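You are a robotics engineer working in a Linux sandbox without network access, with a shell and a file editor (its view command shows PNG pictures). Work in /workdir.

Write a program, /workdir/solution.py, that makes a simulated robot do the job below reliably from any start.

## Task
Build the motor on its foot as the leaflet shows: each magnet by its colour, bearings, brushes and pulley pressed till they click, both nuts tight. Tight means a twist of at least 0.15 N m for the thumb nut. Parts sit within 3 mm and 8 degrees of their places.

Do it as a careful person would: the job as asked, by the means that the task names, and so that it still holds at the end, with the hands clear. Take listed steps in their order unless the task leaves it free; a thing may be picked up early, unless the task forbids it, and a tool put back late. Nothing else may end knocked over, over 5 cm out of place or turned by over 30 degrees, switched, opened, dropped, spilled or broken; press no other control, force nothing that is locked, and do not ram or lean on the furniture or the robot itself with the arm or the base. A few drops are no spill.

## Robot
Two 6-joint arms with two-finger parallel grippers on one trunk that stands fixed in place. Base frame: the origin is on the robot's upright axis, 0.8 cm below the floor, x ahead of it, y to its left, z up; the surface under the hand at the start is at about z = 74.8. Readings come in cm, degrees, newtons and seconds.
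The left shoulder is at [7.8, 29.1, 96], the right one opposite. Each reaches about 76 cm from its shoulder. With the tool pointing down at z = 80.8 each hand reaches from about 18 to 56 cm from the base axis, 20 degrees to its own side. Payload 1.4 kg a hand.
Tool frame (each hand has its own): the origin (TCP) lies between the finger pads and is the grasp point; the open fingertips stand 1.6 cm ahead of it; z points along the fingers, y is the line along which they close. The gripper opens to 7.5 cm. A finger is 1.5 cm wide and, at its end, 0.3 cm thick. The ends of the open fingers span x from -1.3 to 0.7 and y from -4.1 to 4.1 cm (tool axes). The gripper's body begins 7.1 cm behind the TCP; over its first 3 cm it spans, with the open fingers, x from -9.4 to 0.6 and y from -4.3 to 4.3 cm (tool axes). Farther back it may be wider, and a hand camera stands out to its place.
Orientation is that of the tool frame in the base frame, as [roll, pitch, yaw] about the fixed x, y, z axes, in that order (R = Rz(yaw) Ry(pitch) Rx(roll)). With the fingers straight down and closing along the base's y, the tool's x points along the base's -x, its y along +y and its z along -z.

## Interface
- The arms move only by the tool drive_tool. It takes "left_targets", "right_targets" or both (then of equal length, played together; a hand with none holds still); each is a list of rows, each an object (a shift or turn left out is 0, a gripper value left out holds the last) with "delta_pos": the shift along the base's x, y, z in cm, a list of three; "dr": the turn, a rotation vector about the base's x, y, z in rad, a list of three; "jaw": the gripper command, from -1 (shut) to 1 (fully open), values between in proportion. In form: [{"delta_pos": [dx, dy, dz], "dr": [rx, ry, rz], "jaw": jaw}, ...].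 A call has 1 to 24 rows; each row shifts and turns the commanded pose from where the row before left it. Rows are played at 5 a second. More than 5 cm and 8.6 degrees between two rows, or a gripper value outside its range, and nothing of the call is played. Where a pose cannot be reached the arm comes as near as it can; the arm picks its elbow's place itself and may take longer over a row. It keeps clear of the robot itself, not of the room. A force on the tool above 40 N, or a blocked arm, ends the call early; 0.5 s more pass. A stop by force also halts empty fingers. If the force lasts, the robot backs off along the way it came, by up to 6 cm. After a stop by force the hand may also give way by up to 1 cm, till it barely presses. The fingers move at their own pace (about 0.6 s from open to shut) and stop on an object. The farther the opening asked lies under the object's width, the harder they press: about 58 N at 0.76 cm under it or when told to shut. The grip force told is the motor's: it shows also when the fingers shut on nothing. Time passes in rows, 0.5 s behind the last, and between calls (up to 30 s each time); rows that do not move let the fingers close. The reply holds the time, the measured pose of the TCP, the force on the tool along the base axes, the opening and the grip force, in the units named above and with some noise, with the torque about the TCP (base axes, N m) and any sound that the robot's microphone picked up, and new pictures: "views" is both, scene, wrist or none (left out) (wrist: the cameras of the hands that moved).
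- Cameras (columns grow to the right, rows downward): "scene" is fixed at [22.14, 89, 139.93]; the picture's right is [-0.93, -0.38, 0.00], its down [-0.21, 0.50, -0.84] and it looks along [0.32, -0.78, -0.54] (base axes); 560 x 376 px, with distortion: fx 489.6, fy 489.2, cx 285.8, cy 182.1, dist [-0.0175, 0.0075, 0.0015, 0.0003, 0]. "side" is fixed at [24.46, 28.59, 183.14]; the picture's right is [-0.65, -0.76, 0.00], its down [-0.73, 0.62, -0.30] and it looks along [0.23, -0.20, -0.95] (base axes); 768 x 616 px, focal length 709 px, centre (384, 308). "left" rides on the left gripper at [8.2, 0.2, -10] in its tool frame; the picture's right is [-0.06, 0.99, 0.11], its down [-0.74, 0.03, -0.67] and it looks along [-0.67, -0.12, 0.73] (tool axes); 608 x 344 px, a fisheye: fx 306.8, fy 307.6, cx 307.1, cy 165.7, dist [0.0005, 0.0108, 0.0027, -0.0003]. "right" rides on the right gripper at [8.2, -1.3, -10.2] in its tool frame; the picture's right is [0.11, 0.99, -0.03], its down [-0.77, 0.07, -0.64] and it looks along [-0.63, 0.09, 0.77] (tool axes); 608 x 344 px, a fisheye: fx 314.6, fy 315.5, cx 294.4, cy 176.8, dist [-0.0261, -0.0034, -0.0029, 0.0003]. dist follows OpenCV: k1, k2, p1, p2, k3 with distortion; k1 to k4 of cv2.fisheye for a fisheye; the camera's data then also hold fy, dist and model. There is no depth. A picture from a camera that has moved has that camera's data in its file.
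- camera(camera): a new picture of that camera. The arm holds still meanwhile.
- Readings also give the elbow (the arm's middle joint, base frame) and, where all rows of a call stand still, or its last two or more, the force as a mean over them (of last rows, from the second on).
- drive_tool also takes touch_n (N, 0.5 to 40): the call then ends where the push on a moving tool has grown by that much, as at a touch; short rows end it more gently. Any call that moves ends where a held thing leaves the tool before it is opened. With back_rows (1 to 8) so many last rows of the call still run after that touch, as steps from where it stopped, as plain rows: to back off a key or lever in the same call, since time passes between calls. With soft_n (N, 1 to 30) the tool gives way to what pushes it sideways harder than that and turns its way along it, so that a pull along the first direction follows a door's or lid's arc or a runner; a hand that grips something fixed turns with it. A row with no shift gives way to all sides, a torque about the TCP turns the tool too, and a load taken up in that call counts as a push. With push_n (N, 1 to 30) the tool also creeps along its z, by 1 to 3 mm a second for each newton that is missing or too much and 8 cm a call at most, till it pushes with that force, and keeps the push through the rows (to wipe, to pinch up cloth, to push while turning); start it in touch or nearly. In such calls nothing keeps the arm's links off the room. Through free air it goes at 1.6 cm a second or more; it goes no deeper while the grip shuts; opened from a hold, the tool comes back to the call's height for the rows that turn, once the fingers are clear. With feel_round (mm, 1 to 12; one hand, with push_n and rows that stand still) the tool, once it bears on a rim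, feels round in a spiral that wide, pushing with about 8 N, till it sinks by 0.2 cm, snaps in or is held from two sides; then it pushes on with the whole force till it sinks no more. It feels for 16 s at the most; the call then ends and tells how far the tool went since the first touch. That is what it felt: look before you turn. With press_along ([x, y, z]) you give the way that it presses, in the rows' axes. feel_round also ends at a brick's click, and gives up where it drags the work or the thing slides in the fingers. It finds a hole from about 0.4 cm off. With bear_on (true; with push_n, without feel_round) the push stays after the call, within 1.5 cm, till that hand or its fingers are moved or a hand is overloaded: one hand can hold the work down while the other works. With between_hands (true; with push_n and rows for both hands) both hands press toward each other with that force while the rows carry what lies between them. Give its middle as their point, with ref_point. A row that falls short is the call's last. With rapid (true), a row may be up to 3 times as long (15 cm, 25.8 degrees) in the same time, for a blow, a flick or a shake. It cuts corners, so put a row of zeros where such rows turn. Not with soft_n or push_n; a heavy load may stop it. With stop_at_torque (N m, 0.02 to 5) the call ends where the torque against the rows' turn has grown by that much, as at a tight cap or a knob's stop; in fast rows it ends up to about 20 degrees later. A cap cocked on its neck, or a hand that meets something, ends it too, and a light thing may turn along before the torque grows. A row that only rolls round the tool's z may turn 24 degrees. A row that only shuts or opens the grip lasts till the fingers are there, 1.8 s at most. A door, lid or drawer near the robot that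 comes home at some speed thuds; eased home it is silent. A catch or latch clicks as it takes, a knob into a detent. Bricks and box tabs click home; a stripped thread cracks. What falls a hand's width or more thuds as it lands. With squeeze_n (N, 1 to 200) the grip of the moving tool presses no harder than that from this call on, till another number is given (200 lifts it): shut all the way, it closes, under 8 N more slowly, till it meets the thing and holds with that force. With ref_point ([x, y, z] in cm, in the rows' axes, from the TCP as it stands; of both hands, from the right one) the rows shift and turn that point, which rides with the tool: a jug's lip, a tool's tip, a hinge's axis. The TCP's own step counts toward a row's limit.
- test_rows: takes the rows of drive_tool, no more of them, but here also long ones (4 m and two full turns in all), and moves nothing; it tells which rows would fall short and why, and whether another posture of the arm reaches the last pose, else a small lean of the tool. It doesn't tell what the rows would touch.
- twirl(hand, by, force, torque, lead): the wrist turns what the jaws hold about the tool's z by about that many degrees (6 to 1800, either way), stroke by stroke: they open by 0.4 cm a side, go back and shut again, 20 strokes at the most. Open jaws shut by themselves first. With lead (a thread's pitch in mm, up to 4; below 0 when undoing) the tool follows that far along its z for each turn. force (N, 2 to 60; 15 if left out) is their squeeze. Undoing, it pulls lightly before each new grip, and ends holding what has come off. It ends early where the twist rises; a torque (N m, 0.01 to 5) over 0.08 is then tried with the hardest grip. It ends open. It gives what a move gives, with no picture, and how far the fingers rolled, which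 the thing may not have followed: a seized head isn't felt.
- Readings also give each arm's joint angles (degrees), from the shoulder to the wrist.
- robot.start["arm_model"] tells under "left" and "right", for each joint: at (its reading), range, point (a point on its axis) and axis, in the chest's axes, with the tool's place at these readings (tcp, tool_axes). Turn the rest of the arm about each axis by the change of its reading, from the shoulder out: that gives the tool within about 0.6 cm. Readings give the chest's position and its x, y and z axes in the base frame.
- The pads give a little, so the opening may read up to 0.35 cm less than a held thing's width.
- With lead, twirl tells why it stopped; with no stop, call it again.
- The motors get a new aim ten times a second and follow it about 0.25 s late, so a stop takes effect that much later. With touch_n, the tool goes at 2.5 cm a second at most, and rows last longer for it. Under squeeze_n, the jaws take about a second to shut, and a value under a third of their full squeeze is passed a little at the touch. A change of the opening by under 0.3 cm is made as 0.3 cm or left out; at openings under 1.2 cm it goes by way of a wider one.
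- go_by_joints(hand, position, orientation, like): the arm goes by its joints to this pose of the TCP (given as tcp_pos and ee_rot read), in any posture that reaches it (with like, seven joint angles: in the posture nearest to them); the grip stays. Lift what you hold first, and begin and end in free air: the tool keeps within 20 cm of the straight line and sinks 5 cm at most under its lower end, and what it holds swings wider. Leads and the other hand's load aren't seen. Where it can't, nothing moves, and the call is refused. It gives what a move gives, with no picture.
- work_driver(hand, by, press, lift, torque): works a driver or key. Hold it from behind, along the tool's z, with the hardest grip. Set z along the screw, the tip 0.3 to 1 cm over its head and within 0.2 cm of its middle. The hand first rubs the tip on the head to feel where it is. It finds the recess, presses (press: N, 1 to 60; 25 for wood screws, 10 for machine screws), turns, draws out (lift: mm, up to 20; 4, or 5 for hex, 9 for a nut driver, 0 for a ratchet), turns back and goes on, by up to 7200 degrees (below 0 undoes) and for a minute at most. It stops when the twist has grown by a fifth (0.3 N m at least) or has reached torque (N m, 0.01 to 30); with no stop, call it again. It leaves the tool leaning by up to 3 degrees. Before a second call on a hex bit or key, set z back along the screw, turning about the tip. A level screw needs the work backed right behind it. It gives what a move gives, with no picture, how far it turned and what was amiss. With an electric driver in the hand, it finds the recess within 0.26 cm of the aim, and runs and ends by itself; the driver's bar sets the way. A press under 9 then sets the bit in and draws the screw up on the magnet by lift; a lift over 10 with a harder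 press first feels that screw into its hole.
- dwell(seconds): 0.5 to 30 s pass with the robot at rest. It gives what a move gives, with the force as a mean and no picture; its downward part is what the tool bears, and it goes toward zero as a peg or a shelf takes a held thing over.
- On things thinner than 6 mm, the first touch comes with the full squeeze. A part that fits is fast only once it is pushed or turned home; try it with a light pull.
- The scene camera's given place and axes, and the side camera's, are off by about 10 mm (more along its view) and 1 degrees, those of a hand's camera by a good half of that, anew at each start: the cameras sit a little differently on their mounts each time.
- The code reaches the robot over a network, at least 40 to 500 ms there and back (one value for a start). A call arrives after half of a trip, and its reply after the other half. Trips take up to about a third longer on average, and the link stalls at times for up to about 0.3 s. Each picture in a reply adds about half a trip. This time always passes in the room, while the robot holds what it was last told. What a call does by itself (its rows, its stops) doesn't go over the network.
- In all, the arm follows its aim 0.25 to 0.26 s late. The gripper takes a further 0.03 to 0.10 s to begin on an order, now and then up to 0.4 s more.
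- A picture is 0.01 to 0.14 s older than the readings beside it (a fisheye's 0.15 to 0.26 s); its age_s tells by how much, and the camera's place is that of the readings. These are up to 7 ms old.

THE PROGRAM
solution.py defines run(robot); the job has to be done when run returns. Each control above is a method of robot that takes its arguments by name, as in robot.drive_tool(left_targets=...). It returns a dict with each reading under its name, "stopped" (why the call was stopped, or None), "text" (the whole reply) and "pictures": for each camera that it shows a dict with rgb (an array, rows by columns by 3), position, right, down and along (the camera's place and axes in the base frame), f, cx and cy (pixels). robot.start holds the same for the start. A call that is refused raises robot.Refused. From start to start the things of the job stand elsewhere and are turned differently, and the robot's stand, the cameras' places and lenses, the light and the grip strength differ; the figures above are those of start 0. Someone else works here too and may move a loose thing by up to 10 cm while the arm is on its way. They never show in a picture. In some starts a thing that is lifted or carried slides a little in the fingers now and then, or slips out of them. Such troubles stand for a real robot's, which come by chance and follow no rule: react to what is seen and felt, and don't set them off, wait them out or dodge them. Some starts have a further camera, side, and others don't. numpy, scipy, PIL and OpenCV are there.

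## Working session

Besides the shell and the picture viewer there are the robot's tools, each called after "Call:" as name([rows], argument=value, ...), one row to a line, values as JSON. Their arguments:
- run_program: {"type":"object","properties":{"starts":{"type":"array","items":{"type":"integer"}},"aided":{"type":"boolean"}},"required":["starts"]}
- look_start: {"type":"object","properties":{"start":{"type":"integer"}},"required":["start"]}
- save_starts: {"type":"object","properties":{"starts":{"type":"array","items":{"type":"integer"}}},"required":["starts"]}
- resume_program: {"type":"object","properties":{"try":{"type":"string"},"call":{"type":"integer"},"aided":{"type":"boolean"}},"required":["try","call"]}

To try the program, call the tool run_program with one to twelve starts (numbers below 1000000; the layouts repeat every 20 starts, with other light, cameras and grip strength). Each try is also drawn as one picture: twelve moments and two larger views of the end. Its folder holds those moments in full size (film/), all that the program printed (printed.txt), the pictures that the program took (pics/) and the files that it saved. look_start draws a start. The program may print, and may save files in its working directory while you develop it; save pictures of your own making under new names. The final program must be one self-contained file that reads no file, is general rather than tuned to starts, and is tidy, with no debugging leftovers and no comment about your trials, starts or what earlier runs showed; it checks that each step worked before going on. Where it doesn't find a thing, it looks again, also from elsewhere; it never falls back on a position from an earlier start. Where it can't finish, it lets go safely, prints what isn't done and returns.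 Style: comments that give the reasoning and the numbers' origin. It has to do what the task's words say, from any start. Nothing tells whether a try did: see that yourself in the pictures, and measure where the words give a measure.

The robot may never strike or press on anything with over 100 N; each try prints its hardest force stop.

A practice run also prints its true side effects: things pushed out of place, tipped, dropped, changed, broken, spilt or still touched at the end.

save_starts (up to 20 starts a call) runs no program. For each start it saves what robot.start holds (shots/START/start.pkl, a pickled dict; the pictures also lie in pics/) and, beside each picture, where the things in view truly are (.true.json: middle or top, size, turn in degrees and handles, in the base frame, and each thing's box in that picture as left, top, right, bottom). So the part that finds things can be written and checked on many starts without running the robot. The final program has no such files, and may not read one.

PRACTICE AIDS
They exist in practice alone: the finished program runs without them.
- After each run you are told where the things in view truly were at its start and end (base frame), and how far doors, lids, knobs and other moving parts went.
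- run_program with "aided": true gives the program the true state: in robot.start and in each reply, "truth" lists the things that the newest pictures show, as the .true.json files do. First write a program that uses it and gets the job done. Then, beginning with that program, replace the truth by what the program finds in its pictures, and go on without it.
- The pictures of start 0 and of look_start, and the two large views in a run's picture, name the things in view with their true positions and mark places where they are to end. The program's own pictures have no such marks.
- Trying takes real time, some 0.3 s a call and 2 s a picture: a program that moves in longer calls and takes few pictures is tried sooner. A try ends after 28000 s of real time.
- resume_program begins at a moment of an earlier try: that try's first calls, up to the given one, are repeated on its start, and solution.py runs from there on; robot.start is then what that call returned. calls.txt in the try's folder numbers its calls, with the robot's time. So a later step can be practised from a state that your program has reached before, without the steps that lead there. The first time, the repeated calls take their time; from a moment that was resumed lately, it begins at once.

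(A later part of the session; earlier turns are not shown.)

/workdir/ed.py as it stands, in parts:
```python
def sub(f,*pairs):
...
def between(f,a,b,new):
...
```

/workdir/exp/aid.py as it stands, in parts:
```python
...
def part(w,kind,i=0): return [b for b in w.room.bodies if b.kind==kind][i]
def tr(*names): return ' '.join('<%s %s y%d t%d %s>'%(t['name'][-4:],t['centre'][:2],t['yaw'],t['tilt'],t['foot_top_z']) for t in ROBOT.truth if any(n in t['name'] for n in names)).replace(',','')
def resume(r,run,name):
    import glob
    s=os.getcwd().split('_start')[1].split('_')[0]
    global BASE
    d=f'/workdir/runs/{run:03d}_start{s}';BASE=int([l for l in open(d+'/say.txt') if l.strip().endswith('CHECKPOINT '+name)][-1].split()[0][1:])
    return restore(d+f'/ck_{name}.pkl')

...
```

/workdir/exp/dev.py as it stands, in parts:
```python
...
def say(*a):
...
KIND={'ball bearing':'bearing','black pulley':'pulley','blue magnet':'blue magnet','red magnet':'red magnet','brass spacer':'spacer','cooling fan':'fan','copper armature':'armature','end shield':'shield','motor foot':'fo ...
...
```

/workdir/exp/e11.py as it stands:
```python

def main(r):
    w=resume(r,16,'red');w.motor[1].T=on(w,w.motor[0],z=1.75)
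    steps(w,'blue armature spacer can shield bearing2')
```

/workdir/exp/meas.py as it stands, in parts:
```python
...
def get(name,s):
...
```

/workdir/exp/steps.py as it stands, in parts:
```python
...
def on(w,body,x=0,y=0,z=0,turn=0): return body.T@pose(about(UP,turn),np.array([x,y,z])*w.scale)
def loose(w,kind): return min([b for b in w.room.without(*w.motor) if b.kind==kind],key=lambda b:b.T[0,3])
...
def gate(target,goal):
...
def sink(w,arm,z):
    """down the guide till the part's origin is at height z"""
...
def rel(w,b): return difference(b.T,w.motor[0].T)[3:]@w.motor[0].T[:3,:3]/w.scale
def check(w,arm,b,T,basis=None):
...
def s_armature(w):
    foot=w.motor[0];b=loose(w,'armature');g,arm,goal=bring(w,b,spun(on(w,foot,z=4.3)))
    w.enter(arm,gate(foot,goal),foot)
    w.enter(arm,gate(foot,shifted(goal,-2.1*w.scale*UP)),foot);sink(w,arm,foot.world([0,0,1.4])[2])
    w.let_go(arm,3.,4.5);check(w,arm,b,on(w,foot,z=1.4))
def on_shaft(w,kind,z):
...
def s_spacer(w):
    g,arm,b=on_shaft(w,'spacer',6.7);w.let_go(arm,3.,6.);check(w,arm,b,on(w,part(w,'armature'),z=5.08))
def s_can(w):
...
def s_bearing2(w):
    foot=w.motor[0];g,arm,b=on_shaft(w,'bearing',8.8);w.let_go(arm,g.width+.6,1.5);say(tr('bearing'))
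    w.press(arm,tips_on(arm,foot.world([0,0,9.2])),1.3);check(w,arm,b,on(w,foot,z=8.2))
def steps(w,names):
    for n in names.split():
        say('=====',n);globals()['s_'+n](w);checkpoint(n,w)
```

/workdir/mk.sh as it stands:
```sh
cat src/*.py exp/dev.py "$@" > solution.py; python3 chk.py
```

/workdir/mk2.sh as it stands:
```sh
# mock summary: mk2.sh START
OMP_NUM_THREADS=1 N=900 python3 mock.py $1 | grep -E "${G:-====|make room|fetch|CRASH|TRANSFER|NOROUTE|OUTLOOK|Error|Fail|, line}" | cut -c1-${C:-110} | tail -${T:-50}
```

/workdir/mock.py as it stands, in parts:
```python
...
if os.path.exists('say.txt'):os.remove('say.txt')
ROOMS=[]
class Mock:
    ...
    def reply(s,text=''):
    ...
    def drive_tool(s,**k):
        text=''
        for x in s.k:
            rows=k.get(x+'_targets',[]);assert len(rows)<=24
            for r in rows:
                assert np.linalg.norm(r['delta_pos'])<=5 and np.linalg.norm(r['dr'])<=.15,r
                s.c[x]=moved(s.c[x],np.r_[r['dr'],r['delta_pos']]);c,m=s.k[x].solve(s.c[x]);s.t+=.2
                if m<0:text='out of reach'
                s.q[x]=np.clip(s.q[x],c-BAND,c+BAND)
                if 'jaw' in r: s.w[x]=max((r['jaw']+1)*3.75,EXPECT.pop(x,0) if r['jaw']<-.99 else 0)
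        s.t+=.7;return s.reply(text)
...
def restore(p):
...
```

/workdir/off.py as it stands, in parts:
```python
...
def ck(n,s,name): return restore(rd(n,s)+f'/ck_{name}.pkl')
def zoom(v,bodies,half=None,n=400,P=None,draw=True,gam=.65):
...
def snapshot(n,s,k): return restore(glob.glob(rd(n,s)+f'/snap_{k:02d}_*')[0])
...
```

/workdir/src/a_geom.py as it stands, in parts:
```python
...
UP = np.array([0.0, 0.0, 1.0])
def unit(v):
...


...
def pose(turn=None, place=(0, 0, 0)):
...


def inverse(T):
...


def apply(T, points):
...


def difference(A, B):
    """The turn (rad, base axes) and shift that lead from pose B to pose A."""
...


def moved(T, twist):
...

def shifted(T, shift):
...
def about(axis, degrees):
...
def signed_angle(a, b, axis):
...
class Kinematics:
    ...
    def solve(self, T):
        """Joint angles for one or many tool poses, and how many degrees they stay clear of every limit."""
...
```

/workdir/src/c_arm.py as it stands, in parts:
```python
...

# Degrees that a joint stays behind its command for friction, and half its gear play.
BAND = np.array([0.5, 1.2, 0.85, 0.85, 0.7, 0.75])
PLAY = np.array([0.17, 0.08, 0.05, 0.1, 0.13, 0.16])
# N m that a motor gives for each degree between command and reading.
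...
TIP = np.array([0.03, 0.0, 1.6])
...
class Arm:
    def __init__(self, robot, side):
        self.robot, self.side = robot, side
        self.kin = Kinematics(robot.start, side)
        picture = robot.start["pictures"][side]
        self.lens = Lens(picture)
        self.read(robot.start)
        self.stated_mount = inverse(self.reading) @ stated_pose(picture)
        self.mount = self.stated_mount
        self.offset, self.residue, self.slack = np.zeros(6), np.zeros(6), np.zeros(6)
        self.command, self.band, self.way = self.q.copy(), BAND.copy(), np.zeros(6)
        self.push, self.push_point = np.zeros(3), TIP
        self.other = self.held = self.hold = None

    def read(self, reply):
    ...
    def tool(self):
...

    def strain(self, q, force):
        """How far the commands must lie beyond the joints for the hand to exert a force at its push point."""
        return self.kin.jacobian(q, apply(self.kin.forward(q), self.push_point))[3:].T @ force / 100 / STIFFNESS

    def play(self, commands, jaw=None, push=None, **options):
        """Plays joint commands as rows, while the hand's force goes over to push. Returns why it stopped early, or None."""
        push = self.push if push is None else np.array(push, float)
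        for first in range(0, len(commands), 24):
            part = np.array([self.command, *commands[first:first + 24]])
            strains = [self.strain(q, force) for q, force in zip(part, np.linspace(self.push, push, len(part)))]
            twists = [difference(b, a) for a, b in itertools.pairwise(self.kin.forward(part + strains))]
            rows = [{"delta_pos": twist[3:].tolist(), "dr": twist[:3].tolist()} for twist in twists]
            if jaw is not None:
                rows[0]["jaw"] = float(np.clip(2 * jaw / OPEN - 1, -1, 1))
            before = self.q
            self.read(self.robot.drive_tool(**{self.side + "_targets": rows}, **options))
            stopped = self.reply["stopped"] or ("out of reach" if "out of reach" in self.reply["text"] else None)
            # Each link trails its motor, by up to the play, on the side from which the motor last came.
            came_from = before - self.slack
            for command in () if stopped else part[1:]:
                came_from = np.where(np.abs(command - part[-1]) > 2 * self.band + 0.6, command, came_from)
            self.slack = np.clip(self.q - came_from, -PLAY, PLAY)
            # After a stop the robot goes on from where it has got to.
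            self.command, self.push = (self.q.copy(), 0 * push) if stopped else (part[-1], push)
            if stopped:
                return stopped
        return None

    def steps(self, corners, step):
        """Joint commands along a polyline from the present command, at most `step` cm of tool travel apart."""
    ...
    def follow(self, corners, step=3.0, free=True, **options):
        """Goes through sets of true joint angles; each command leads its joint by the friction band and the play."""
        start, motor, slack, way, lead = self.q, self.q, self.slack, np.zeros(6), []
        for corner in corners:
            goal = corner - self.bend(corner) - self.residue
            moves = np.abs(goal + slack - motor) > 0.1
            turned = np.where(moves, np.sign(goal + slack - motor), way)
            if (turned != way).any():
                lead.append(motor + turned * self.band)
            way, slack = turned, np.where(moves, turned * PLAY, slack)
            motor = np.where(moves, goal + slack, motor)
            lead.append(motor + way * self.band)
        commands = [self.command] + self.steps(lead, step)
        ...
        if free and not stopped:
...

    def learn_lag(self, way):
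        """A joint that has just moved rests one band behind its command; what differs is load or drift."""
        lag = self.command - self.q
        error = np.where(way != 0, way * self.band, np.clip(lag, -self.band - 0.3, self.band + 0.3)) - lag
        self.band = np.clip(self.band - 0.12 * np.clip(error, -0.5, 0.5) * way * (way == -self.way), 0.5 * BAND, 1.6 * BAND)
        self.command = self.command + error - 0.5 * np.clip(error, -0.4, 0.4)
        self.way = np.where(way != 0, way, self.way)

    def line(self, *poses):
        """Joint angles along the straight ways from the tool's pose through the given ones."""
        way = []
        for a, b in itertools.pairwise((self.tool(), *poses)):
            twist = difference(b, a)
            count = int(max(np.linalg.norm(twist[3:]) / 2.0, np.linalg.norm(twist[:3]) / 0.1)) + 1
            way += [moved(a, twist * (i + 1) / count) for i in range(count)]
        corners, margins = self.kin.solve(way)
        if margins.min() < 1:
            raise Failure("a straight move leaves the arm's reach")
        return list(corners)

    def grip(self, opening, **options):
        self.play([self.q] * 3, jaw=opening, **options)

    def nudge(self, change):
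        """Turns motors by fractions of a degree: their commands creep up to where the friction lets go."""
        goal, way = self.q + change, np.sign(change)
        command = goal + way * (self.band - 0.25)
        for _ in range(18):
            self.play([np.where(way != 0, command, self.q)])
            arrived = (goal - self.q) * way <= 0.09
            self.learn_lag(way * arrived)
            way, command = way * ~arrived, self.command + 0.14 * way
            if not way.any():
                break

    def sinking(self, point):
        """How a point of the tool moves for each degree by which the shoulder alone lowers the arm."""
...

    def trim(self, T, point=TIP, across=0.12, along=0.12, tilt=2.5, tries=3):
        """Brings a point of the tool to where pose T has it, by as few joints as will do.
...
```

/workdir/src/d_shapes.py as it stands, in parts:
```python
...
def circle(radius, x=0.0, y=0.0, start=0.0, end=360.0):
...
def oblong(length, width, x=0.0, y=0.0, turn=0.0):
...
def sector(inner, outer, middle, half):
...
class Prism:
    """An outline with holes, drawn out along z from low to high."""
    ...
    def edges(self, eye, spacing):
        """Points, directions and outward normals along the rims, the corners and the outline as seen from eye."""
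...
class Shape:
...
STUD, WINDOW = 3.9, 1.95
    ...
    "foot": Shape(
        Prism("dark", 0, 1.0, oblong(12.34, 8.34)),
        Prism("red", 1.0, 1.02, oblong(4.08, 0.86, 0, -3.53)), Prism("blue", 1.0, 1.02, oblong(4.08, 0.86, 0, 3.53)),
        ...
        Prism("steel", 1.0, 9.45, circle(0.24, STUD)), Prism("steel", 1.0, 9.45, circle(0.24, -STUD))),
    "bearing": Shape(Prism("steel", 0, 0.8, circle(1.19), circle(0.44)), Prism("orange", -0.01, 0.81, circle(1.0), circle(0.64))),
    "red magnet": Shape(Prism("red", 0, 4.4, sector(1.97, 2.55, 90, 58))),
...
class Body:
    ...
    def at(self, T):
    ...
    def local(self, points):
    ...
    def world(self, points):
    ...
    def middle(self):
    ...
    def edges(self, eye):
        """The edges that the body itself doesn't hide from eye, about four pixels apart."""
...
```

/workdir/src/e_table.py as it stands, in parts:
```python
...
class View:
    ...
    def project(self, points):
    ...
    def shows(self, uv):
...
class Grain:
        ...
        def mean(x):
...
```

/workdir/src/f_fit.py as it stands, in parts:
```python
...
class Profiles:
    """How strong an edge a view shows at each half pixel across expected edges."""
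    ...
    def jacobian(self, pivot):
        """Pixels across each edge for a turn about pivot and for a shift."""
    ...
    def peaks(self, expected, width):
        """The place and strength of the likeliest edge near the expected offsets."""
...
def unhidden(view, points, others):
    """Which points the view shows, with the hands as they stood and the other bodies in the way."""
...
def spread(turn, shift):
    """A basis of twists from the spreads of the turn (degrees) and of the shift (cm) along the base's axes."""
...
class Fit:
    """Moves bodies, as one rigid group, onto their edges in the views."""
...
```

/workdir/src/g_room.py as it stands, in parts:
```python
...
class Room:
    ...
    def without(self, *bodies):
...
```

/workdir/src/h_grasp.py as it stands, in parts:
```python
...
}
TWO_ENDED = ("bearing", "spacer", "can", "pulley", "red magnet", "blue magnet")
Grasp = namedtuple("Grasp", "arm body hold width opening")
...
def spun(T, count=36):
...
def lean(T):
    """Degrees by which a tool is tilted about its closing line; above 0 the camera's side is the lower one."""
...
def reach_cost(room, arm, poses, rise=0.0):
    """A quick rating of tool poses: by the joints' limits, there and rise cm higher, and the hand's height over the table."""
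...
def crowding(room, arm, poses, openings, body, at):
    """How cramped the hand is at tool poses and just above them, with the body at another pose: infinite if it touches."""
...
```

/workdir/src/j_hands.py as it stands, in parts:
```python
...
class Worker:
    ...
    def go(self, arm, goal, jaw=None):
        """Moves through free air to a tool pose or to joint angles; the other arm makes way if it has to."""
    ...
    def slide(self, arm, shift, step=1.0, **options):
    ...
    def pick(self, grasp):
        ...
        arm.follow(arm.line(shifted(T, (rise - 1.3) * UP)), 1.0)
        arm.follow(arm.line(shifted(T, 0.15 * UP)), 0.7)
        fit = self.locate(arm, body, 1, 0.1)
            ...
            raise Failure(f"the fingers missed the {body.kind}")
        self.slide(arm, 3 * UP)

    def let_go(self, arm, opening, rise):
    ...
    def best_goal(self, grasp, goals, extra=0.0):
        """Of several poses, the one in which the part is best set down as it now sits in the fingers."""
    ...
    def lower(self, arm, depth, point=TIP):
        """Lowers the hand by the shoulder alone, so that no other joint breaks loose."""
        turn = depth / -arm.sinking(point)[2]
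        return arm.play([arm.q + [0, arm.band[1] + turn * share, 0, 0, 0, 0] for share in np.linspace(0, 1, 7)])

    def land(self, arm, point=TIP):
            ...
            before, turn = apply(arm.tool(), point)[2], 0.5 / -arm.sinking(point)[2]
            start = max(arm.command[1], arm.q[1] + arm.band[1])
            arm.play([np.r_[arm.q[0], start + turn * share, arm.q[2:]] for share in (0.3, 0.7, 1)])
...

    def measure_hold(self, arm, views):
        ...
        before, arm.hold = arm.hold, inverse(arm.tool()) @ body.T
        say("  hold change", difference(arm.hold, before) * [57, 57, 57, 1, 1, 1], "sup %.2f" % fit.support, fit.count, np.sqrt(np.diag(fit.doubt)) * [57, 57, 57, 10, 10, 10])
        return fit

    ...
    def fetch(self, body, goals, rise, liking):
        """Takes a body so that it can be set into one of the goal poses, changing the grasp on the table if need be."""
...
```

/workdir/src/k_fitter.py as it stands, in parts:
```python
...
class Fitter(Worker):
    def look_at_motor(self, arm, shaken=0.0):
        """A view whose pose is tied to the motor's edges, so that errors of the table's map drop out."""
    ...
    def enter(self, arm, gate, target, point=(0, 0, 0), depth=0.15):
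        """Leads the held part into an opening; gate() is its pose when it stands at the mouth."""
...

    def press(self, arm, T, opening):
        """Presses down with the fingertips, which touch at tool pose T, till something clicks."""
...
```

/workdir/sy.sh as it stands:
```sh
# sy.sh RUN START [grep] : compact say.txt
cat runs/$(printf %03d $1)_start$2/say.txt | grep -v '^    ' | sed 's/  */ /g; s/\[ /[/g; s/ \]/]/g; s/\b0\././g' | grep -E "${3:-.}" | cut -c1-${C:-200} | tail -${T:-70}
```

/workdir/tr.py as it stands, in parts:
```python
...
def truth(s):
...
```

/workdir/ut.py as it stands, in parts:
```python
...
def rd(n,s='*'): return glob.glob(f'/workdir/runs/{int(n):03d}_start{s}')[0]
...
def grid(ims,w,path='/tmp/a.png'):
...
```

```bash
cd /workdir && export OMP_NUM_THREADS=1 && python3 - <<'E'
from ed import *
sub('src/c_arm.py','''# Degrees that a joint stays behind its command for friction, and half its gear play.
BAND = np.array([0.5, 1.2, 0.85, 0.85, 0.7, 0.75])
''','''# Degrees that a joint stays behind its command for friction, unloaded and for each N m it bears, and half its gear play.
FRICTION = np.array([[0.4, 0.55, 0.58, 0.75, 0.75, 0.85], [0, 0.11, 0.06, 0.28, 0, 0]])
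''','''        self.command, self.band, self.way = self.q.copy(), BAND.copy(), np.zeros(6)
''','''        self.command, self.friction = self.q.copy(), FRICTION
        self.lag_doubt = np.diag(np.r_[0.3 * FRICTION.ravel(), np.zeros(7)] ** 2)
''','lead.append(motor + turned * self.band)','lead.append(motor + turned * self.band(motor))','lead.append(motor + way * self.band)','lead.append(motor + way * self.band(motor))',
'''    def strain(self''','''    def loads(self, q):
        """A row of ones, and one of the N m that the arm's own weight puts on each joint."""
        moments = np.sin(np.radians([q[1], q[1] + q[2] - 13, 180 - q[1] - q[2] - q[3]])) * [7.7, 4.8, 1.3]
        return np.abs([np.ones(6), [0, moments.sum(), moments[1:].sum(), moments[2], 0, 0]])

    def band(self, q):
        return (self.friction * self.loads(q)).sum(0)

    def strain(self''')
between('src/c_arm.py','    def learn_lag','    def line','''    def learn_lag(self, way):
        """A joint that has just moved rests one band behind its command.

        A Kalman filter shares out what differs among the friction, the commanded pose's slow drift and the load's weight.
        """
        offsets = np.c_[np.degrees(np.linalg.inv(self.kin.jacobian(self.q))), self.strain(self.q, UP)]
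        H = np.hstack([*map(np.diag, way * self.loads(self.q)), offsets])[way != 0]
        error = (self.command - self.q - way * self.band(self.q))[way != 0]
        P = self.lag_doubt + np.diag(np.repeat([0, 1e-4, 0.012, 0], [12, 3, 3, 1]) ** 2)
        gain = P @ H.T @ np.linalg.inv(H @ P @ H.T + np.diag(0.25 ** 2 + 0.3 * error ** 2))
        step, self.lag_doubt = gain @ error, P - gain @ H @ P
        self.friction = self.friction + step[:12].reshape(2, 6)
        self.command, self.push = self.command - offsets @ step[12:], self.push + step[18] * UP

    def expect_weight(self, doubt):
        self.lag_doubt[18], self.lag_doubt[:, 18], self.lag_doubt[18, 18] = 0, 0, doubt ** 2

''')
between('src/c_arm.py','    def grip','    def sinking','''    def grip(self, opening, **options):
        self.expect_weight(0)
        self.play([self.q] * 3, jaw=opening, push=np.zeros(3), **options)

    def nudge(self, change):
        """Turns motors by fractions of a degree: their commands creep up to where the friction lets go."""
        goal, way = self.q + change, np.sign(change)
        for lead in np.arange(-0.3, 1.2, 0.13):
            if not way.any():
                break
            self.play([goal + way * (self.band(goal) + lead)])
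            way = np.where((goal - self.q) * way > 0.09, way, 0)

''')
sub('src/j_hands.py','arm.band[1] + turn * share, 0','arm.band(arm.q)[1] + turn * share, 0','arm.q[1] + arm.band[1])','arm.q[1] + arm.band(arm.q)[1])',
 'shifted(T, 0.15 * UP)','shifted(T, 0.2 * UP)',
 '''        self.slide(arm, 3 * UP)
''','''        weight = WEIGHTS.get(body.kind, 0.1) * body.scale ** 3
        arm.expect_weight(0.4 * weight)
        self.slide(arm, 3 * UP, push=weight * UP)
''','say("  hold change",','say("  weight %.1f" % arm.push[2], "hold change",')
sub('src/h_grasp.py','TWO_ENDED = (','WEIGHTS = {"can": 2.0, "armature": 2.4, "shield": 0.8, "red magnet": 0.6, "blue magnet": 0.6}     # N, from volume and material\nTWO_ENDED = (')
sub('mock.py','c-BAND,c+BAND','c-band(c),c+band(c)','ROOMS=[]','def band(q): return (FRICTION*Arm.loads(0,q)).sum(0)')
sub('exp/e11.py',"    steps(w","    for a in w.arms: del a.band;a.friction=FRICTION*1.05;a.lag_doubt=np.diag(np.r_[0.2 * FRICTION.ravel(), [.01]*3,[.4]*3,0] ** 2)\n    steps(w")
sub('exp/aid.py',"if l.strip().endswith('CHECKPOINT '+name)","if l.strip().endswith('CHECKPOINT '+name)")
E
sh mk.sh exp/aid.py exp/steps.py exp/e11.py; T=3 sh mk2.sh 12
```

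```text
  File "<string>", line 12, in play
  File "/workdir/solution.py", line 292, in play
TypeError: unsupported operand type(s) for *: 'int' and 'method'
```

```bash
cd /workdir && export OMP_NUM_THREADS=1 && sed -i 's/2 \* self.band + 0.6/2 * self.band(self.q) + 0.6/' src/c_arm.py && grep -n "\.band[^(]" src/*.py; sh mk.sh exp/aid.py exp/steps.py exp/e11.py; T=3 sh mk2.sh 12
```

```text
#561 t317 fetch shield hops 1 cost 3.0 0.3s
#602 t373 ===== bearing2
#602 t373 fetch bearing hops 1 cost 3.2 0.3s
```

Call:
resume_program(try="016_start12", call=360, aided=true)

```text
start 12: the program ran to its end; ended at 965 s after 183 calls; force stops 0; side effects: none; picture: runs/018_start12/film.png
truly, at the start (base frame, cm): motor foot middle [62.0, 12.2, 78.1], turned -15.0 degrees; copper armature middle [48.2, -7.1, 78.7], turned -7.0 degrees; brass spacer middle [33.2, 22.8, 74.0], turned -59.0 degrees; steel motor can middle [51.3, 36.7, 76.5], turned -94.0 degrees; end shield middle [42.6, 24.3, 74.3], turned -167.0 degrees; cooling fan middle [50.7, 2.4, 74.6], turned 53.0 degrees; ball bearing middle [54.3, -17.4, 74.0], turned 156.0 degrees; red magnet middle [57.0, 0.6, 74.4], turned -17.0 degrees; blue magnet middle [68.2, 30.1, 74.4], turned 62.0 degrees; ball bearing middle [48.4, -22.0, 74.0], turned -19.0 degrees; yellow carbon brush middle [63.0, -8.0, 74.6], turned 72.0 degrees; yellow carbon brush middle [65.0, -16.8, 75.7], turned 100.0 degrees; thumb nut middle [44.6, 14.2, 74.3], turned -162.0 degrees; thumb nut middle [37.3, 37.2, 74.3], turned -146.0 degrees; black pulley middle [39.7, -12.2, 74.3], turned -104.0 degrees; parts block middle [64.0, -12.3, 74.8], turned -77.0 degrees
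truly, at the end (base frame, cm): motor foot middle [38.0, 1.2, 78.1], turned -117.0 degrees; copper armature middle [38.0, 1.2, 80.4], turned 72.0 degrees; brass spacer middle [37.8, 30.7, 74.0], turned -62.0 degrees; steel motor can middle [38.4, -21.6, 76.5], turned 177.0 degrees; end shield middle [42.6, 24.3, 74.3], turned -167.0 degrees; cooling fan middle [50.7, 2.4, 74.6], turned 53.0 degrees; ball bearing middle [54.3, -17.4, 74.0], turned 156.0 degrees; red magnet middle [36.6, 1.9, 77.2], turned 61.0 degrees; blue magnet middle [39.5, 0.5, 77.3], turned -118.0 degrees; yellow carbon brush middle [63.0, -8.0, 74.6], turned 72.0 degrees; yellow carbon brush middle [65.0, -16.8, 75.7], turned 100.0 degrees; thumb nut middle [44.6, 14.2, 74.3], turned -162.0 degrees; thumb nut middle [37.3, 37.2, 74.3], turned -146.0 degrees; black pulley middle [39.7, -12.2, 74.3], turned -104.0 degrees; parts block middle [64.0, -12.3, 74.8], turned -77.0 degrees
CRASH Failure("the spacer isn't where it was")
```

```bash
cd /workdir && sh sy.sh 18 12
```

```text
#360 t617 ===== blue
#360 t617 make room blue magnet ['can']
#360 t617 fetch can hops 1 cost 3.4 .3s
#362 t624 pick can left lean 38 open 7.2 [-. -. -.02 -.02] sup .40
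#370 t635 refit [.01 -. -.01] err [.08 -.01 -.14] [.03 -. -.02] width 5.31 5.36 moved [-. -.01 .01 -.02] sup .28
#377 t660 weight 1.5 hold change [.04 .1 -.05 -.03 -. -.03] sup .42 218 [.11 .12 .68 .86 .96 .37]
#380 t666 down [.28 .44 .15 .09 .19 -.04]
#383 t670 rests [.03 .31 .19 -.02] sup .38 < can [38.4 -21.6] y177 t0 [73.6 79.4]>
#383 t670 make room blue magnet []
#383 t670 fetch blue magnet hops 3 cost 11.5 .9s
#386 t680 pick blue magnet left lean 37 open 5.8 [. .03 -.04 .02] sup .54
#398 t695 refit [-.01 -.03 .03] err [.53 .29 .01] [-. .01 -.04] width 3.89 4.01 moved [.01 . .01 .04] sup .52
#401 t704 weight .5 hold change [.04 -.08 -.56 .02 -.04 .] sup .61 79 [.19 .31 .19 .12 1.29 .39]
#404 t710 down [-1.06 1.45 .35 -.24 -.17 -.02]
#407 t714 rests [-.02 .02 -.02 .01] sup .62 <gnet [49.7 35.9] y2 t90 [73.6 75.1]>
#407 t714 fetch blue magnet hops 2 cost 7.3 .7s
#411 t729 pick blue magnet left lean 43 open 5.8 [. -.01 .07 .03] sup .61
#422 t742 refit [.02 .03 .05] err [.2 .13 -.14] [.03 -.07 -.03] width 3.86 4.01 moved [.01 .01 -.04 .03] sup .58
#426 t754 weight .5 hold change [-.03 -1.23 .13 -.07 .01 .07] sup .63 70 [.15 .22 .33 .1 .14 1.34]
#430 t761 down [-1.08 1.62 .53 -.39 -.35 -.19]
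#433 t765 rests [.01 . -.07 -.02] sup .46 <gnet [41.5 31.7] y1 t0 [73.7 77.7]>
#433 t765 fetch blue magnet hops 1 cost 3.8 .3s
#435 t770 pick blue magnet left lean 1 open 5.8 [. .02 .05 -.] sup .45
#445 t784 refit [. -.03 -.01] err [.13 .14 -.22] [.07 -.02 .06] width 3.89 4.01 moved [-. -.01 .03 -.] sup .39
#452 t802 motor moved [.06 .1 -.02] sup .45
#455 t812 weight .4 hold change [.36 -1.48 .22 -.13 .03 .16] sup .48 147 [.25 .25 .32 .13 .12 .18]
#461 t820 aimed 2 [. .01 .] h .46 [.23 .19 1.6]
#463 t824 at [.05 -.04 1.56] <gnet [39.4 .4] y-116 t2 [75.2 79.4]>
#467 t828 CHECK blue magnet [.03 -.06 1.55] [-.07 -.97 1.14] sup .47 <foot [38.0 1.2] y-117 t0 [73.6 82.5]> <gnet [39.4 .4] y-116 t0 [75.3 79.4]>
#467 t828 CHECKPOINT blue
#467 t828 ===== armature
#467 t828 fetch armature hops 1 cost 3.7 .4s
#472 t848 pick armature right lean 12 open 2.5 [-. -.03 .01 -.] sup .47
#489 t870 refit [-.03 -.01 -.01] err [-.15 .01 -.4] [. .02 -.07] width .63 .72 moved [-.03 -.01 -.02 .] sup .41
#495 t885 motor moved [.01 -.03 .04] sup .50
#497 t893 weight 2.2 hold change [.84 -.11 -.04 -.08 -.08 .08] sup .45 305 [.15 .13 .68 .1 .12 .1]
#511 t908 aimed 1 [-.01 -.04 .] h .54 [-.52 -.49 .]
#513 t911 enter (0, 0) at [-.11 -.14 -.32]]>
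#515 t916 motor moved [.02 .03 .05] sup .45
#517 t920 weight 2.2 hold change [.07 -.44 .05 -.08 . .06] sup .40 239 [.19 .17 .68 .11 .13 .14]
#522 t926 aimed 1 [-.05 -.02 .] h .52 [.44 -.28 -.]
#524 t929 enter (0, 0) at [-.01 .03 -.06]]>
#526 t933 motor moved [. . -.] sup .46
#527 t933 weight 2.2 hold change [.33 .48 -.11 .03 -.04 .01] sup .41 228 [.2 .17 .69 .1 .14 .13]
#532 t941 aimed 1 [.03 .03 .] h .34 [-.47 .17 -.]
#534 t944 enter (0, 0) at [-. . -.53]]>
#536 t947 sunk to .208061270430278 <ture [38.1 1.2] y72 t2 [75.2 85.6]>
#540 t952 CHECK armature [-.01 .09 1.68] [-.19 -.76 .39] sup .48 <foot [38.0 1.2] y-117 t0 [73.6 82.5]> <ture [38.0 1.2] y72 t0 [75.3 85.5]>
#540 t952 CHECKPOINT armature
#540 t952 ===== spacer
#540 t952 fetch spacer hops 1 cost 3.0 .4s
#543 t964 pick spacer left lean 8 open 3.3 [-. -.07 -.02 .] sup .03
#543 t964 Traceback (most recent call last):
 File "solution.py", line 1841, in run
 File "solution.py", line 1943, in main
 File "solution.py", line 1938, in steps
 File "solution.py", line 1922, in s_spacer
 File "solution.py", line 1919, in on_shaft
 File "solution.py", line 1882, in bring
 File "solution.py", line 1675, in fetch
 File "solution.py", line 1561, in pick
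<run_path>.Failure: the spacer isn't where it was
```

```bash
cd /workdir && export OMP_NUM_THREADS=1; ls runs/018_start12 | grep snap; python3 - <<'E'
exec(open('off.py').read())
ims=[]
for n,k in ((16,2),(16,4),(18,2)):
    V,B,H=snapshot(n,12,k);foot=[b for b in B if b.kind=='foot'][0];P=foot.world([0,0,2])
    ims+=[zoom(V[1],[foot],3.2,420,P,draw=d,gam=1) for d in (0,1)]
grid(ims[::2]+ims[1::2],3)
E
```

```text
snap_01_bluemagnet.pkl
snap_02_donebluemagnet.pkl
snap_03_armature.pkl
snap_04_armature.pkl
snap_05_armature.pkl
snap_06_donearmature.pkl
```

View /tmp/a.png

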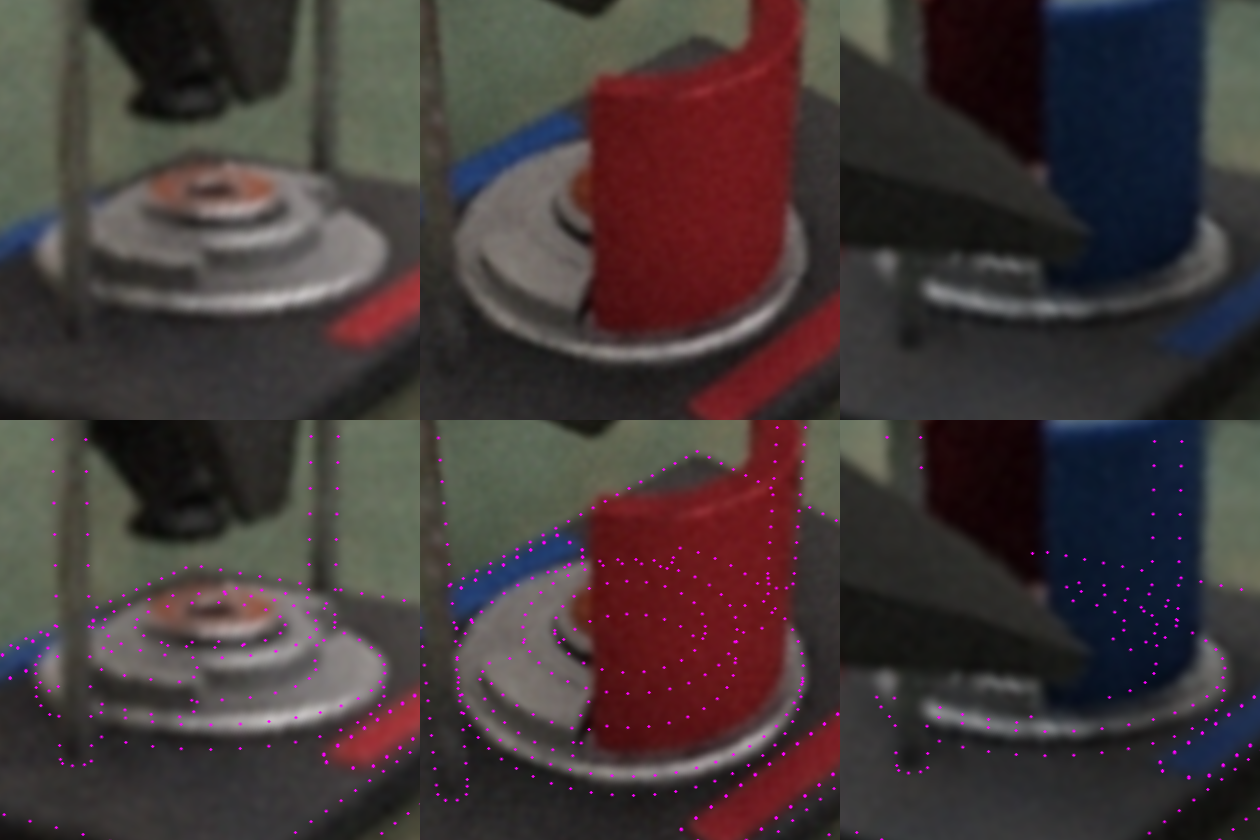

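```bash
cd /workdir && export OMP_NUM_THREADS=1 && cat > exp/shapefit.py <<'E'
# joint fit of shape parameters and per-view pose. items: (view, body, others, pose sigma cm)
def shapefit(make,th,items,its=5,sig=.15):
    names=list(th);x0=np.array([th[n] for n in names],float);x=x0.copy()
    for it in range(its):
        S=make(**dict(zip(names,x)));S2=[make(**dict(zip(names,x+.004*e))) for e in np.eye(len(x))]
        H=np.eye(len(x))/sig**2;g=H@(x-x0);sup=[]
        for v,b,others,ps in items:
            b.shape=S;eye=v.T[:3,3];P,Dn=b.edges(eye);m=unhidden(v,P,others)&(np.abs((unit(P-eye)*Dn).sum(1))<.97)
            if m.sum()<15: continue
            P,Dn=P[m],Dn[m];pr=Profiles(v,P,Dn,5);wd=[2,1.5,1,.8][min(it,3)];pl,st=pr.peaks(np.zeros(len(P)),wd);w=st/(1+(pl/wd)**2)**2;sup.append(w.mean());w=w/.25*min(1,150/len(P))
            le=b.local(eye);A=np.vstack([p.edges(le,max(np.linalg.norm(le-S.middle)/75,.15)) for p in S.prisms]);lp=b.local(P);J=[]
            own=np.concatenate([np.full(len(p.edges(le,max(np.linalg.norm(le-S.middle)/75,.15))),i) for i,p in enumerate(S.prisms)])[cdist(lp,A[:,:3]).argmin(1)]
            for s2 in S2:
                d=np.zeros_like(lp)
                for i,(p,p2) in enumerate(zip(S.prisms,s2.prisms)):
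                    k=own==i
                    if not k.any() or p.low==p2.low and p.high==p2.high and all(a.shape==c.shape and np.allclose(a,c) for a,c in zip(p.loops,p2.loops)):continue
                    B=p2.edges(le,.05);ld=Dn[k]@b.T[:3,:3];e=B[(cdist(lp[k],B[:,:3])+1-abs(ld@B[:,3:6].T)).argmin(1),:3]-lp[k];d[k]=np.clip(e-ld*(e*ld).sum(1)[:,None],-.005,.005)
                J.append(((v.project(b.world(lp+d))-pr.uv)*pr.normal).sum(1)/.004)
            J=np.array(J).T
            if not hasattr(b,'T0'): b.T0=b.T.copy();b.x=np.zeros(6)
            basis=spread(ps[0],ps[1]);Jp=pr.jacobian(b.T0[:3,3])@basis
            Hp=Jp.T@(Jp*w[:,None])+np.eye(6);C=Jp.T@(J*w[:,None]);gp=-Jp.T@(w*pl)+b.x;Hi=np.linalg.inv(Hp)
            H+=J.T@(J*w[:,None])-C.T@Hi@C;g+=-J.T@(w*pl)-C.T@Hi@gp;b.tmp=(Hi,C,gp,basis)
        dx=-np.linalg.solve(H,g);x+=dx
        for v,b,_,_ in items:
            if hasattr(b,'tmp'): Hi,C,gp,basis=b.tmp;del b.tmp;b.x=b.x-Hi@(gp+C@dx);b.T=moved(b.T0,basis@b.x)
        if it in(0,its-1):print('sup %.3f'%np.mean(sup),len(sup))
    print(' '.join('%s=%.3f(%.0f)'%(n,a,s*1000) for n,a,s in zip(names,x,np.sqrt(np.diag(np.linalg.inv(H))))),'dz',np.mean([b.T[2,3]-b.T0[2,3] for _,b,_,_ in items if hasattr(b,'T0')]))
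def survey_items(kind,starts=(0,7,12,18),n=4,ps=(.3,.08)):
    out=[]
    for s in starts:
        if s not in _CK:_CK[s]=ck(13,s,'survey')
        w,V=_CK[s][:2]
        for b in w.room.bodies:
            if b.kind==kind: out+=[(v,b.at(b.T),w.room.without(b),ps) for v in sorted([v for v in V if v.shows(v.project(b.middle()[None]))[0]],key=lambda v:np.linalg.norm(v.T[:3,3]-b.middle()))[:n]]
    return out
_CK={}
def snap_items(kind,runs,ps=(.3,.1),match=''):
    out=[]
    for n,s in runs:
        for f in sorted(glob.glob(rd(n,s)+f'/snap_*{match}*')):
            V,B,H=restore(f)
            for v in V:
                for b in B:
                    if b.kind==kind and np.linalg.norm(v.T[:3,3]-b.middle())<38: out.append((v,b.at(b.T),[o for o in B if o is not b],ps))
    return out
E
python3 - <<'E'
exec(open('off.py').read());exec(open('exp/shapefit.py').read())
c=ck(13,0,'survey');print([type(x) for x in c],len(c[0].room.bodies))
def make(L,W,h,ml,mw,my,dr,dh,ro,ri,rh,bo,bh,ba,sx,sr,sh):
    return Shape(Prism("dark",0,h,oblong(L,W)),Prism("red",h,h+.02,oblong(ml,mw,0,-my)),Prism("blue",h,h+.02,oblong(ml,mw,0,my)),Prism("light",h,dh,circle(dr)),Prism("light",dh,rh,circle(ro),circle(ri)),
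      Prism("light",dh,bh,sector(1.7,bo,0,ba*25)),Prism("light",dh,bh,sector(1.7,bo,180,ba*25)),Prism("steel",h,sh,circle(sr,sx)),Prism("steel",h,sh,circle(sr,-sx)))
th=dict(L=12.34,W=8.34,h=1.2,ml=4.08,mw=.86,my=3.53,dr=2.89,dh=1.6,ro=1.76,ri=1.24,rh=2.2,bo=2.58,bh=2.2,ba=1,sx=3.9,sr=.24,sh=9.6)
shapefit(make,th,snap_items('foot',[(16,12),(18,12)]),7)
shapefit(make,th,survey_items('foot'),7)
from tr import truth
for n in KIND:
    print(n,np.mean([np.array(t['size'])/[f for f in truth(s) if f['name']=='motor foot'][0]['size'][0]*12.4 for s in range(20) for t in truth(s) if t['name']==n and t['centre'][1]<69],0).round(3).tolist())
E
```

```text
[<class '__main__.Worker'>, <class 'list'>] 16
sup 0.568 20
sup 0.500 20
L=12.348(16) W=8.316(11) h=0.954(7) ml=4.078(14) mw=0.808(5) my=3.547(5) dr=2.869(5) dh=1.416(9) ro=1.770(8) ri=1.315(7) rh=1.976(14) bo=2.626(7) bh=1.976(18) ba=1.059(9) sx=3.930(6) sr=0.231(2) sh=9.374(17) dz 0.0801478159110367
sup 0.625 16
sup 0.548 16
L=12.376(16) W=8.344(12) h=0.918(12) ml=4.132(23) mw=0.856(9) my=3.564(5) dr=2.908(5) dh=1.284(13) ro=1.746(8) ri=1.282(7) rh=1.860(15) bo=2.587(10) bh=1.927(17) ba=1.034(12) sx=3.924(7) sr=0.223(4) sh=9.297(20) dz 0.07558780157593858
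ball bearing [2.407, 2.407, 0.799]
black pulley [2.407, 2.407, 1.399]
blue magnet [4.372, 1.508, 4.396]
red magnet [4.372, 1.508, 4.396]
brass spacer [1.593, 1.593, 0.799]
cooling fan [4.992, 4.992, 1.985]
copper armature [4.694, 4.694, 10.897]
end shield [9.602, 5.8, 1.3]
motor foot [12.4, 8.396, 9.532]
parts block [15.015, 6.005, 2.415]
steel motor can [5.8, 5.8, 6.193]
thumb nut [2.194, 2.194, 1.3]
yellow carbon brush [1.2, 0.799, 2.953]
```

```bash
cd /workdir && export OMP_NUM_THREADS=1 && python3 - <<'E'
exec(open('off.py').read());exec(open('exp/shapefit.py').read())
for s in (0,7,12,18):
    w,V=ck(13,s,'survey');o=[]
    for b in w.room.bodies:
        vs=sorted([v for v in V if v.shows(v.project(b.middle()[None]))[0]],key=lambda v:np.linalg.norm(v.T[:3,3]-b.middle()))[:6]
        c=b.at(b.T);f=Fit([c],vs,spread((0,0,1),.15),w.room.without(b),rounds=4);o.append('%s %.2f'%(b.kind[:5],f.twist[5]))
    print(s,' '.join(o))
E
```

```text
0 foot 0.12 armat -0.08 space -0.02 can -0.08 shiel -0.06 fan -0.06 beari -0.04 red m -0.06 blue  -0.01 beari -0.02 brush -0.02 brush 0.02 nut -0.04 nut -0.03 pulle -0.01 block -0.02
7 foot 0.11 armat -0.05 space -0.06 can -0.12 shiel -0.08 fan -0.05 beari 0.00 red m 0.00 blue  -0.02 beari -0.03 brush -0.02 brush -0.05 nut -0.05 nut -0.02 pulle -0.01 block -0.03
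12 foot 0.10 armat -0.07 space -0.01 can -0.10 shiel -0.06 fan -0.17 beari -0.03 red m -0.01 blue  -0.00 beari -0.04 brush -0.04 brush -0.01 nut -0.02 nut -0.02 pulle -0.11 block -0.03
18 foot 0.14 armat 0.00 space -0.03 can -0.06 shiel -0.07 fan -0.08 beari -0.02 red m 0.01 blue  -0.02 beari -0.01 brush -0.04 brush -0.03 nut -0.04 nut -0.01 pulle 0.01 block -0.03
```

```bash
cd /workdir && export OMP_NUM_THREADS=1 && python3 - <<'E'
exec(open('off.py').read());exec(open('exp/shapefit.py').read())
def make(lo,L,W,h,ml,mw,my,dr,dh,ro,ri,rh,bo,bh,ba,sx,sr,sh):
    return Shape(Prism("dark",lo,h,oblong(L,W)),Prism("red",h,h+.02,oblong(ml,mw,0,-my)),Prism("blue",h,h+.02,oblong(ml,mw,0,my)),Prism("light",h,dh,circle(dr)),Prism("light",dh,rh,circle(ro),circle(ri)),
      Prism("light",dh,bh,sector(1.7,bo,0,ba*25)),Prism("light",dh,bh,sector(1.7,bo,180,ba*25)),Prism("steel",h,sh,circle(sr,sx)),Prism("steel",h,sh,circle(sr,-sx)))
th=dict(lo=.1,L=12.34,W=8.34,h=1.15,ml=4.08,mw=.83,my=3.55,dr=2.88,dh=1.58,ro=1.76,ri=1.3,rh=2.15,bo=2.6,bh=2.15,ba=1.05,sx=3.92,sr=.23,sh=9.53)
for I in (snap_items('foot',[(16,12),(18,12)]),survey_items('foot')):
    for it in I: it[1].T=shifted(it[1].T,-(.1 if len(I)==20 else .04)*UP)
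    shapefit(make,th,I,7)
E
```

```text
sup 0.641 20
sup 0.506 20
lo=0.329(16) L=12.319(16) W=8.320(12) h=1.197(15) ml=4.057(15) mw=0.803(5) my=3.536(5) dr=2.898(4) dh=1.509(15) ro=1.786(7) ri=1.301(8) rh=2.179(17) bo=2.598(7) bh=2.156(19) ba=1.049(7) sx=3.912(6) sr=0.230(2) sh=9.607(20) dz -0.010082658232519748
sup 0.668 16
sup 0.557 16
lo=0.296(22) L=12.364(15) W=8.351(12) h=1.124(19) ml=4.120(23) mw=0.858(9) my=3.550(5) dr=2.900(5) dh=1.493(18) ro=1.739(8) ri=1.278(7) rh=2.064(19) bo=2.580(10) bh=2.129(22) ba=1.032(12) sx=3.913(7) sr=0.223(4) sh=9.473(23) dz -0.004741384967789308
```

```bash
cd /workdir && export OMP_NUM_THREADS=1 && python3 - <<'E'
from ed import *
between('src/d_shapes.py','        Prism("dark", 0, 1.0','    "bearing": Shape','''        Prism("dark", 0, 0.3, oblong(9.0, 5.0)), Prism("dark", 0.3, 1.18, oblong(12.34, 8.34)),
        Prism("red", 1.18, 1.2, oblong(4.08, 0.82, 0, -3.54)), Prism("blue", 1.18, 1.2, oblong(4.08, 0.82, 0, 3.54)),
        Prism("light", 1.18, 1.53, circle(2.9)), Prism("light", 1.53, 2.17, circle(1.77), circle(1.29)),
        Prism("light", 1.53, 2.17, sector(1.7, 2.59, 0, 26)), Prism("light", 1.53, 2.17, sector(1.7, 2.59, 180, 26)),
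        Prism("steel", 1.18, 9.55, circle(0.23, STUD)), Prism("steel", 1.18, 9.55, circle(0.23, -STUD))),
''')
between('src/k_fitter.py','    def press',None,'''    def bear_down(self, arm, point):
        """Pushes down, harder and harder, at a point of the tool till something snaps home."""
        arm.push_point, touch, clicked = point, arm.q, False
        before = apply(arm.tool(), point)
        for force in range(5, 34, 3):
            stopped = arm.play([touch] * 3, push=-force * UP)
            clicked = bool(arm.reply.get("heard"))
            if stopped or clicked:
                break
        say("  press", force, arm.force, apply(arm.tool(), point) - before)
        arm.play([arm.q] * 4, push=np.zeros(3))
        arm.push_point = TIP
        return clicked

    def press(self, arm, T, opening):
        """Presses down with the fingertips, which touch at tool pose T, till something clicks."""
        self.go(arm, shifted(T, 1.5 * UP), opening) if np.abs(difference(arm.tool(), T)[:5] * [6, 6, 6, 1, 1]).max() > 1.5 else arm.grip(opening)
        arm.follow(arm.line(shifted(T, 1.3 * UP), shifted(T, 0.5 * UP)), 0.8)
        self.look_at_motor(arm)
        way = arm.sinking(TIP) / arm.sinking(TIP)[2]
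        arm.trim(shifted(T, 0.4 * way), across=0.07, along=0.2)
        self.lower(arm, (arm.tool() - T)[2, 3] + 0.3)
        say("  touch at", apply(arm.tool(), TIP) - apply(T, TIP))
        clicked = self.bear_down(arm, TIP)
        self.slide(arm, 2 * UP)
        return clicked
''')
s=open('exp/steps.py').read()
s=s.replace('z=1.4','z=1.6').replace('[0,0,1.4]','[0,0,1.6]').replace("'spacer',6.7","'spacer',6.9").replace('12.28','12.7').replace('9.45','9.55').replace('7.6','7.8').replace("'bearing',8.8","'bearing',8.9").replace('[0,0,9.2]','[0,0,9.5]').replace('z=8.2','z=8.5').replace('z=4.3','z=4.5').replace('z=2.1','z=2.2')
s=s.replace("def steps(w,names):",'''def downward(P,turns):
    R=np.array([about(UP,t)@np.diag([-1.,1,-1]) for t in turns]);T=np.tile(np.eye(4),(len(R),1,1));T[:,:3,:3]=R;T[:,:3,3]=P-R@TIP;return T
def rate(w,arm,T,opening,b):
    c=reach_cost(w.room,arm,T);k=np.flatnonzero(np.isfinite(c));c[k]+=crowding(w.room,arm,T[k],opening,b,None);return c
def s_brush(w,y):
    sh=part(w,'shield');b=min([b for b in w.loose() if b.kind=='brush'],key=lambda b:-b.T[2,3])
    goals=spun(on(w,sh,y=y,z=.85-1.72),2);g=w.fetch(b,goals,2.,lambda T:((lean(T)+5)/35)**2);arm=g.arm;seat=w.best_goal(g,goals);goal=shifted(seat,1.72*w.scale*UP)
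    w.go(arm,shifted(goal@inverse(arm.hold),2.0*UP));w.look_at_motor(arm)
    w.enter(arm,gate(sh,goal),sh);sink(w,arm,seat[2,3]);w.bear_down(arm,apply(arm.hold,[0,0,1]));w.let_go(arm,g.width+.6,4.);check(w,arm,b,seat)
def s_brush1(w): s_brush(w,WINDOW)
def stroke(w,arm,b,P):
    turns=np.arange(-200,201,5.);ok=np.isfinite(rate(w,arm,downward(P,turns),3.2,b))
    run=max((list(g) for k,g in itertools.groupby(range(len(turns)),lambda i:ok[i]) if k),key=len);return turns[run[-1]],turns[run[0]]
def s_nut(w,x):
    foot=w.motor[0];b=loose(w,'nut');hi,lo=[stroke(w,a,b,foot.world([x,0,9.2])) for a in w.arms][0]
    goals=spun(on(w,foot,x=x,z=9.55));g=w.fetch(b,goals,2.,lambda T:(lean(T)/4)**2);arm=g.arm;hi,lo=stroke(w,arm,b,foot.world([x,0,9.2]));say('stroke',hi,lo)
    goal=w.best_goal(g,goals,-30*((goals@inverse(arm.hold))[:,:3,0]@downward(0,[hi-10])[0,:3,0]))
    w.go(arm,shifted(goal@inverse(arm.hold),2.0*UP));w.look_at_motor(arm)
    w.enter(arm,gate(foot,goal),foot,depth=-1);w.nut=(arm,b,x,hi,lo)
def s_nut1(w): s_nut(w,STUD)
def s_screw(w):
    arm,b,x,hi,lo=w.nut;foot=w.motor[0]
    for k in range(14):
        now=signed_angle(downward(0,[hi-60])[0,:3,0],arm.tool()[:3,0],UP)+hi-60;tight=False
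        for turn in np.diff(np.linspace(now,lo,5)):
            P=foot.world([x,0,0]);way=[pose(about(UP,turn*f),P)@shifted(arm.tool(),-P) for f in np.linspace(0,1,8)[1:]]
            st=arm.follow(list(arm.kin.solve(way)[0]),3.,free=False,push=-3*UP)
            extra=(arm.command-arm.q)[5];extra=abs(extra)-arm.band(arm.q)[5]
            say('  turn %.0f'%turn,st,'extra %.2f'%extra,'tip',foot.local(apply(arm.tool(),TIP)),arm.torque[2],arm.width)
            if extra>1.5: tight=True;break
        arm.held=arm.hold=None;arm.grip(3.2);w.look_at_motor(arm,.2);say(tr('nut','foot'))
        if tight: break
        P=foot.world([x,0,0]);P[2]=apply(arm.tool(),TIP)[2];b.T=pose(None,P-.45*UP);f=Fit([b],[w.look_at_motor(arm)],spread(0,(0,0,.2)),w.room.without(b));P[2]=b.T[2,3]+.55;say('  nut',rel(w,b),f.support)
        arm.follow(list(arm.kin.solve(downward(P,np.linspace(lo,hi,25)))[0]),4.);w.look_at_motor(arm);T=downward(P,[hi])[0];say('  back',apply(T,TIP)-apply(arm.tool(),TIP),arm.trim(T));arm.grip(0)
    w.slide(arm,4*UP);check(w,arm,b,on(w,foot,x=x,z=8.65))
def s_fan(w):
    g,arm,b=on_shaft(w,'fan',9.3);w.let_go(arm,g.width+.7,3.5);check(w,arm,b,pose(b.T[:3,:3],w.motor[0].world([0,0,9.3])))
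def s_pulley(w):
    g,arm,b=on_shaft(w,'pulley',11.3);w.bear_down(arm,apply(arm.hold,[0,0,.7]));w.let_go(arm,g.width+1,3.);check(w,arm,b,on(w,w.motor[0],z=11.3))
def steps(w,names):''')
open('exp/steps.py','w').write(s)
open('exp/e11.py','w').write('''
def main(r):
    w=resume(r,18,'armature');part(w,'spacer').T[:2,3]+=[4.6,7.9]
    for b in w.motor[2:]: b.T[2,3]+=.13
    steps(w,'spacer can shield bearing2 brush1 nut1 screw fan pulley')
''')
E
sh mk.sh exp/aid.py exp/steps.py exp/e11.py; T=22 sh mk2.sh 12
```

```text
#572 t46 fetch can hops 1 cost 3.5 0.4s
#605 t92 ===== shield
#605 t92 fetch shield hops 1 cost 3.1 0.3s
#658 t201 ===== bearing2
#658 t201 fetch bearing hops 1 cost 3.3 0.3s
#703 t266 ===== brush1
  File "/workdir/solution.py", line 1670, in fetch
  File "<string>", line 25, in ti
  File "/workdir/solution.py", line 1370, in __init__
    raise Failure(f"no grasp is found for the {body.kind}")
Failure: no grasp is found for the brush
  File "/workdir/solution.py", line 1849, in run
  File "/workdir/solution.py", line 1990, in main
  File "/workdir/solution.py", line 1985, in steps
    say('=====',n);globals()['s_'+n](w);checkpoint(n,w)
  File "/workdir/solution.py", line 1953, in s_brush1
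  File "/workdir/solution.py", line 1950, in s_brush
    goals=spun(on(w,sh,y=y,z=.85-1.72),2);g=w.fetch(b,goals,2.,lambda T:((lean(T)+5)/35)**2);arm=g.arm;seat=w.
  File "/workdir/solution.py", line 1672, in fetch
  File "/workdir/solution.py", line 1706, in make_room
    raise Failure(f"no hand can get at the {body.kind}")
Failure: no hand can get at the brush
```

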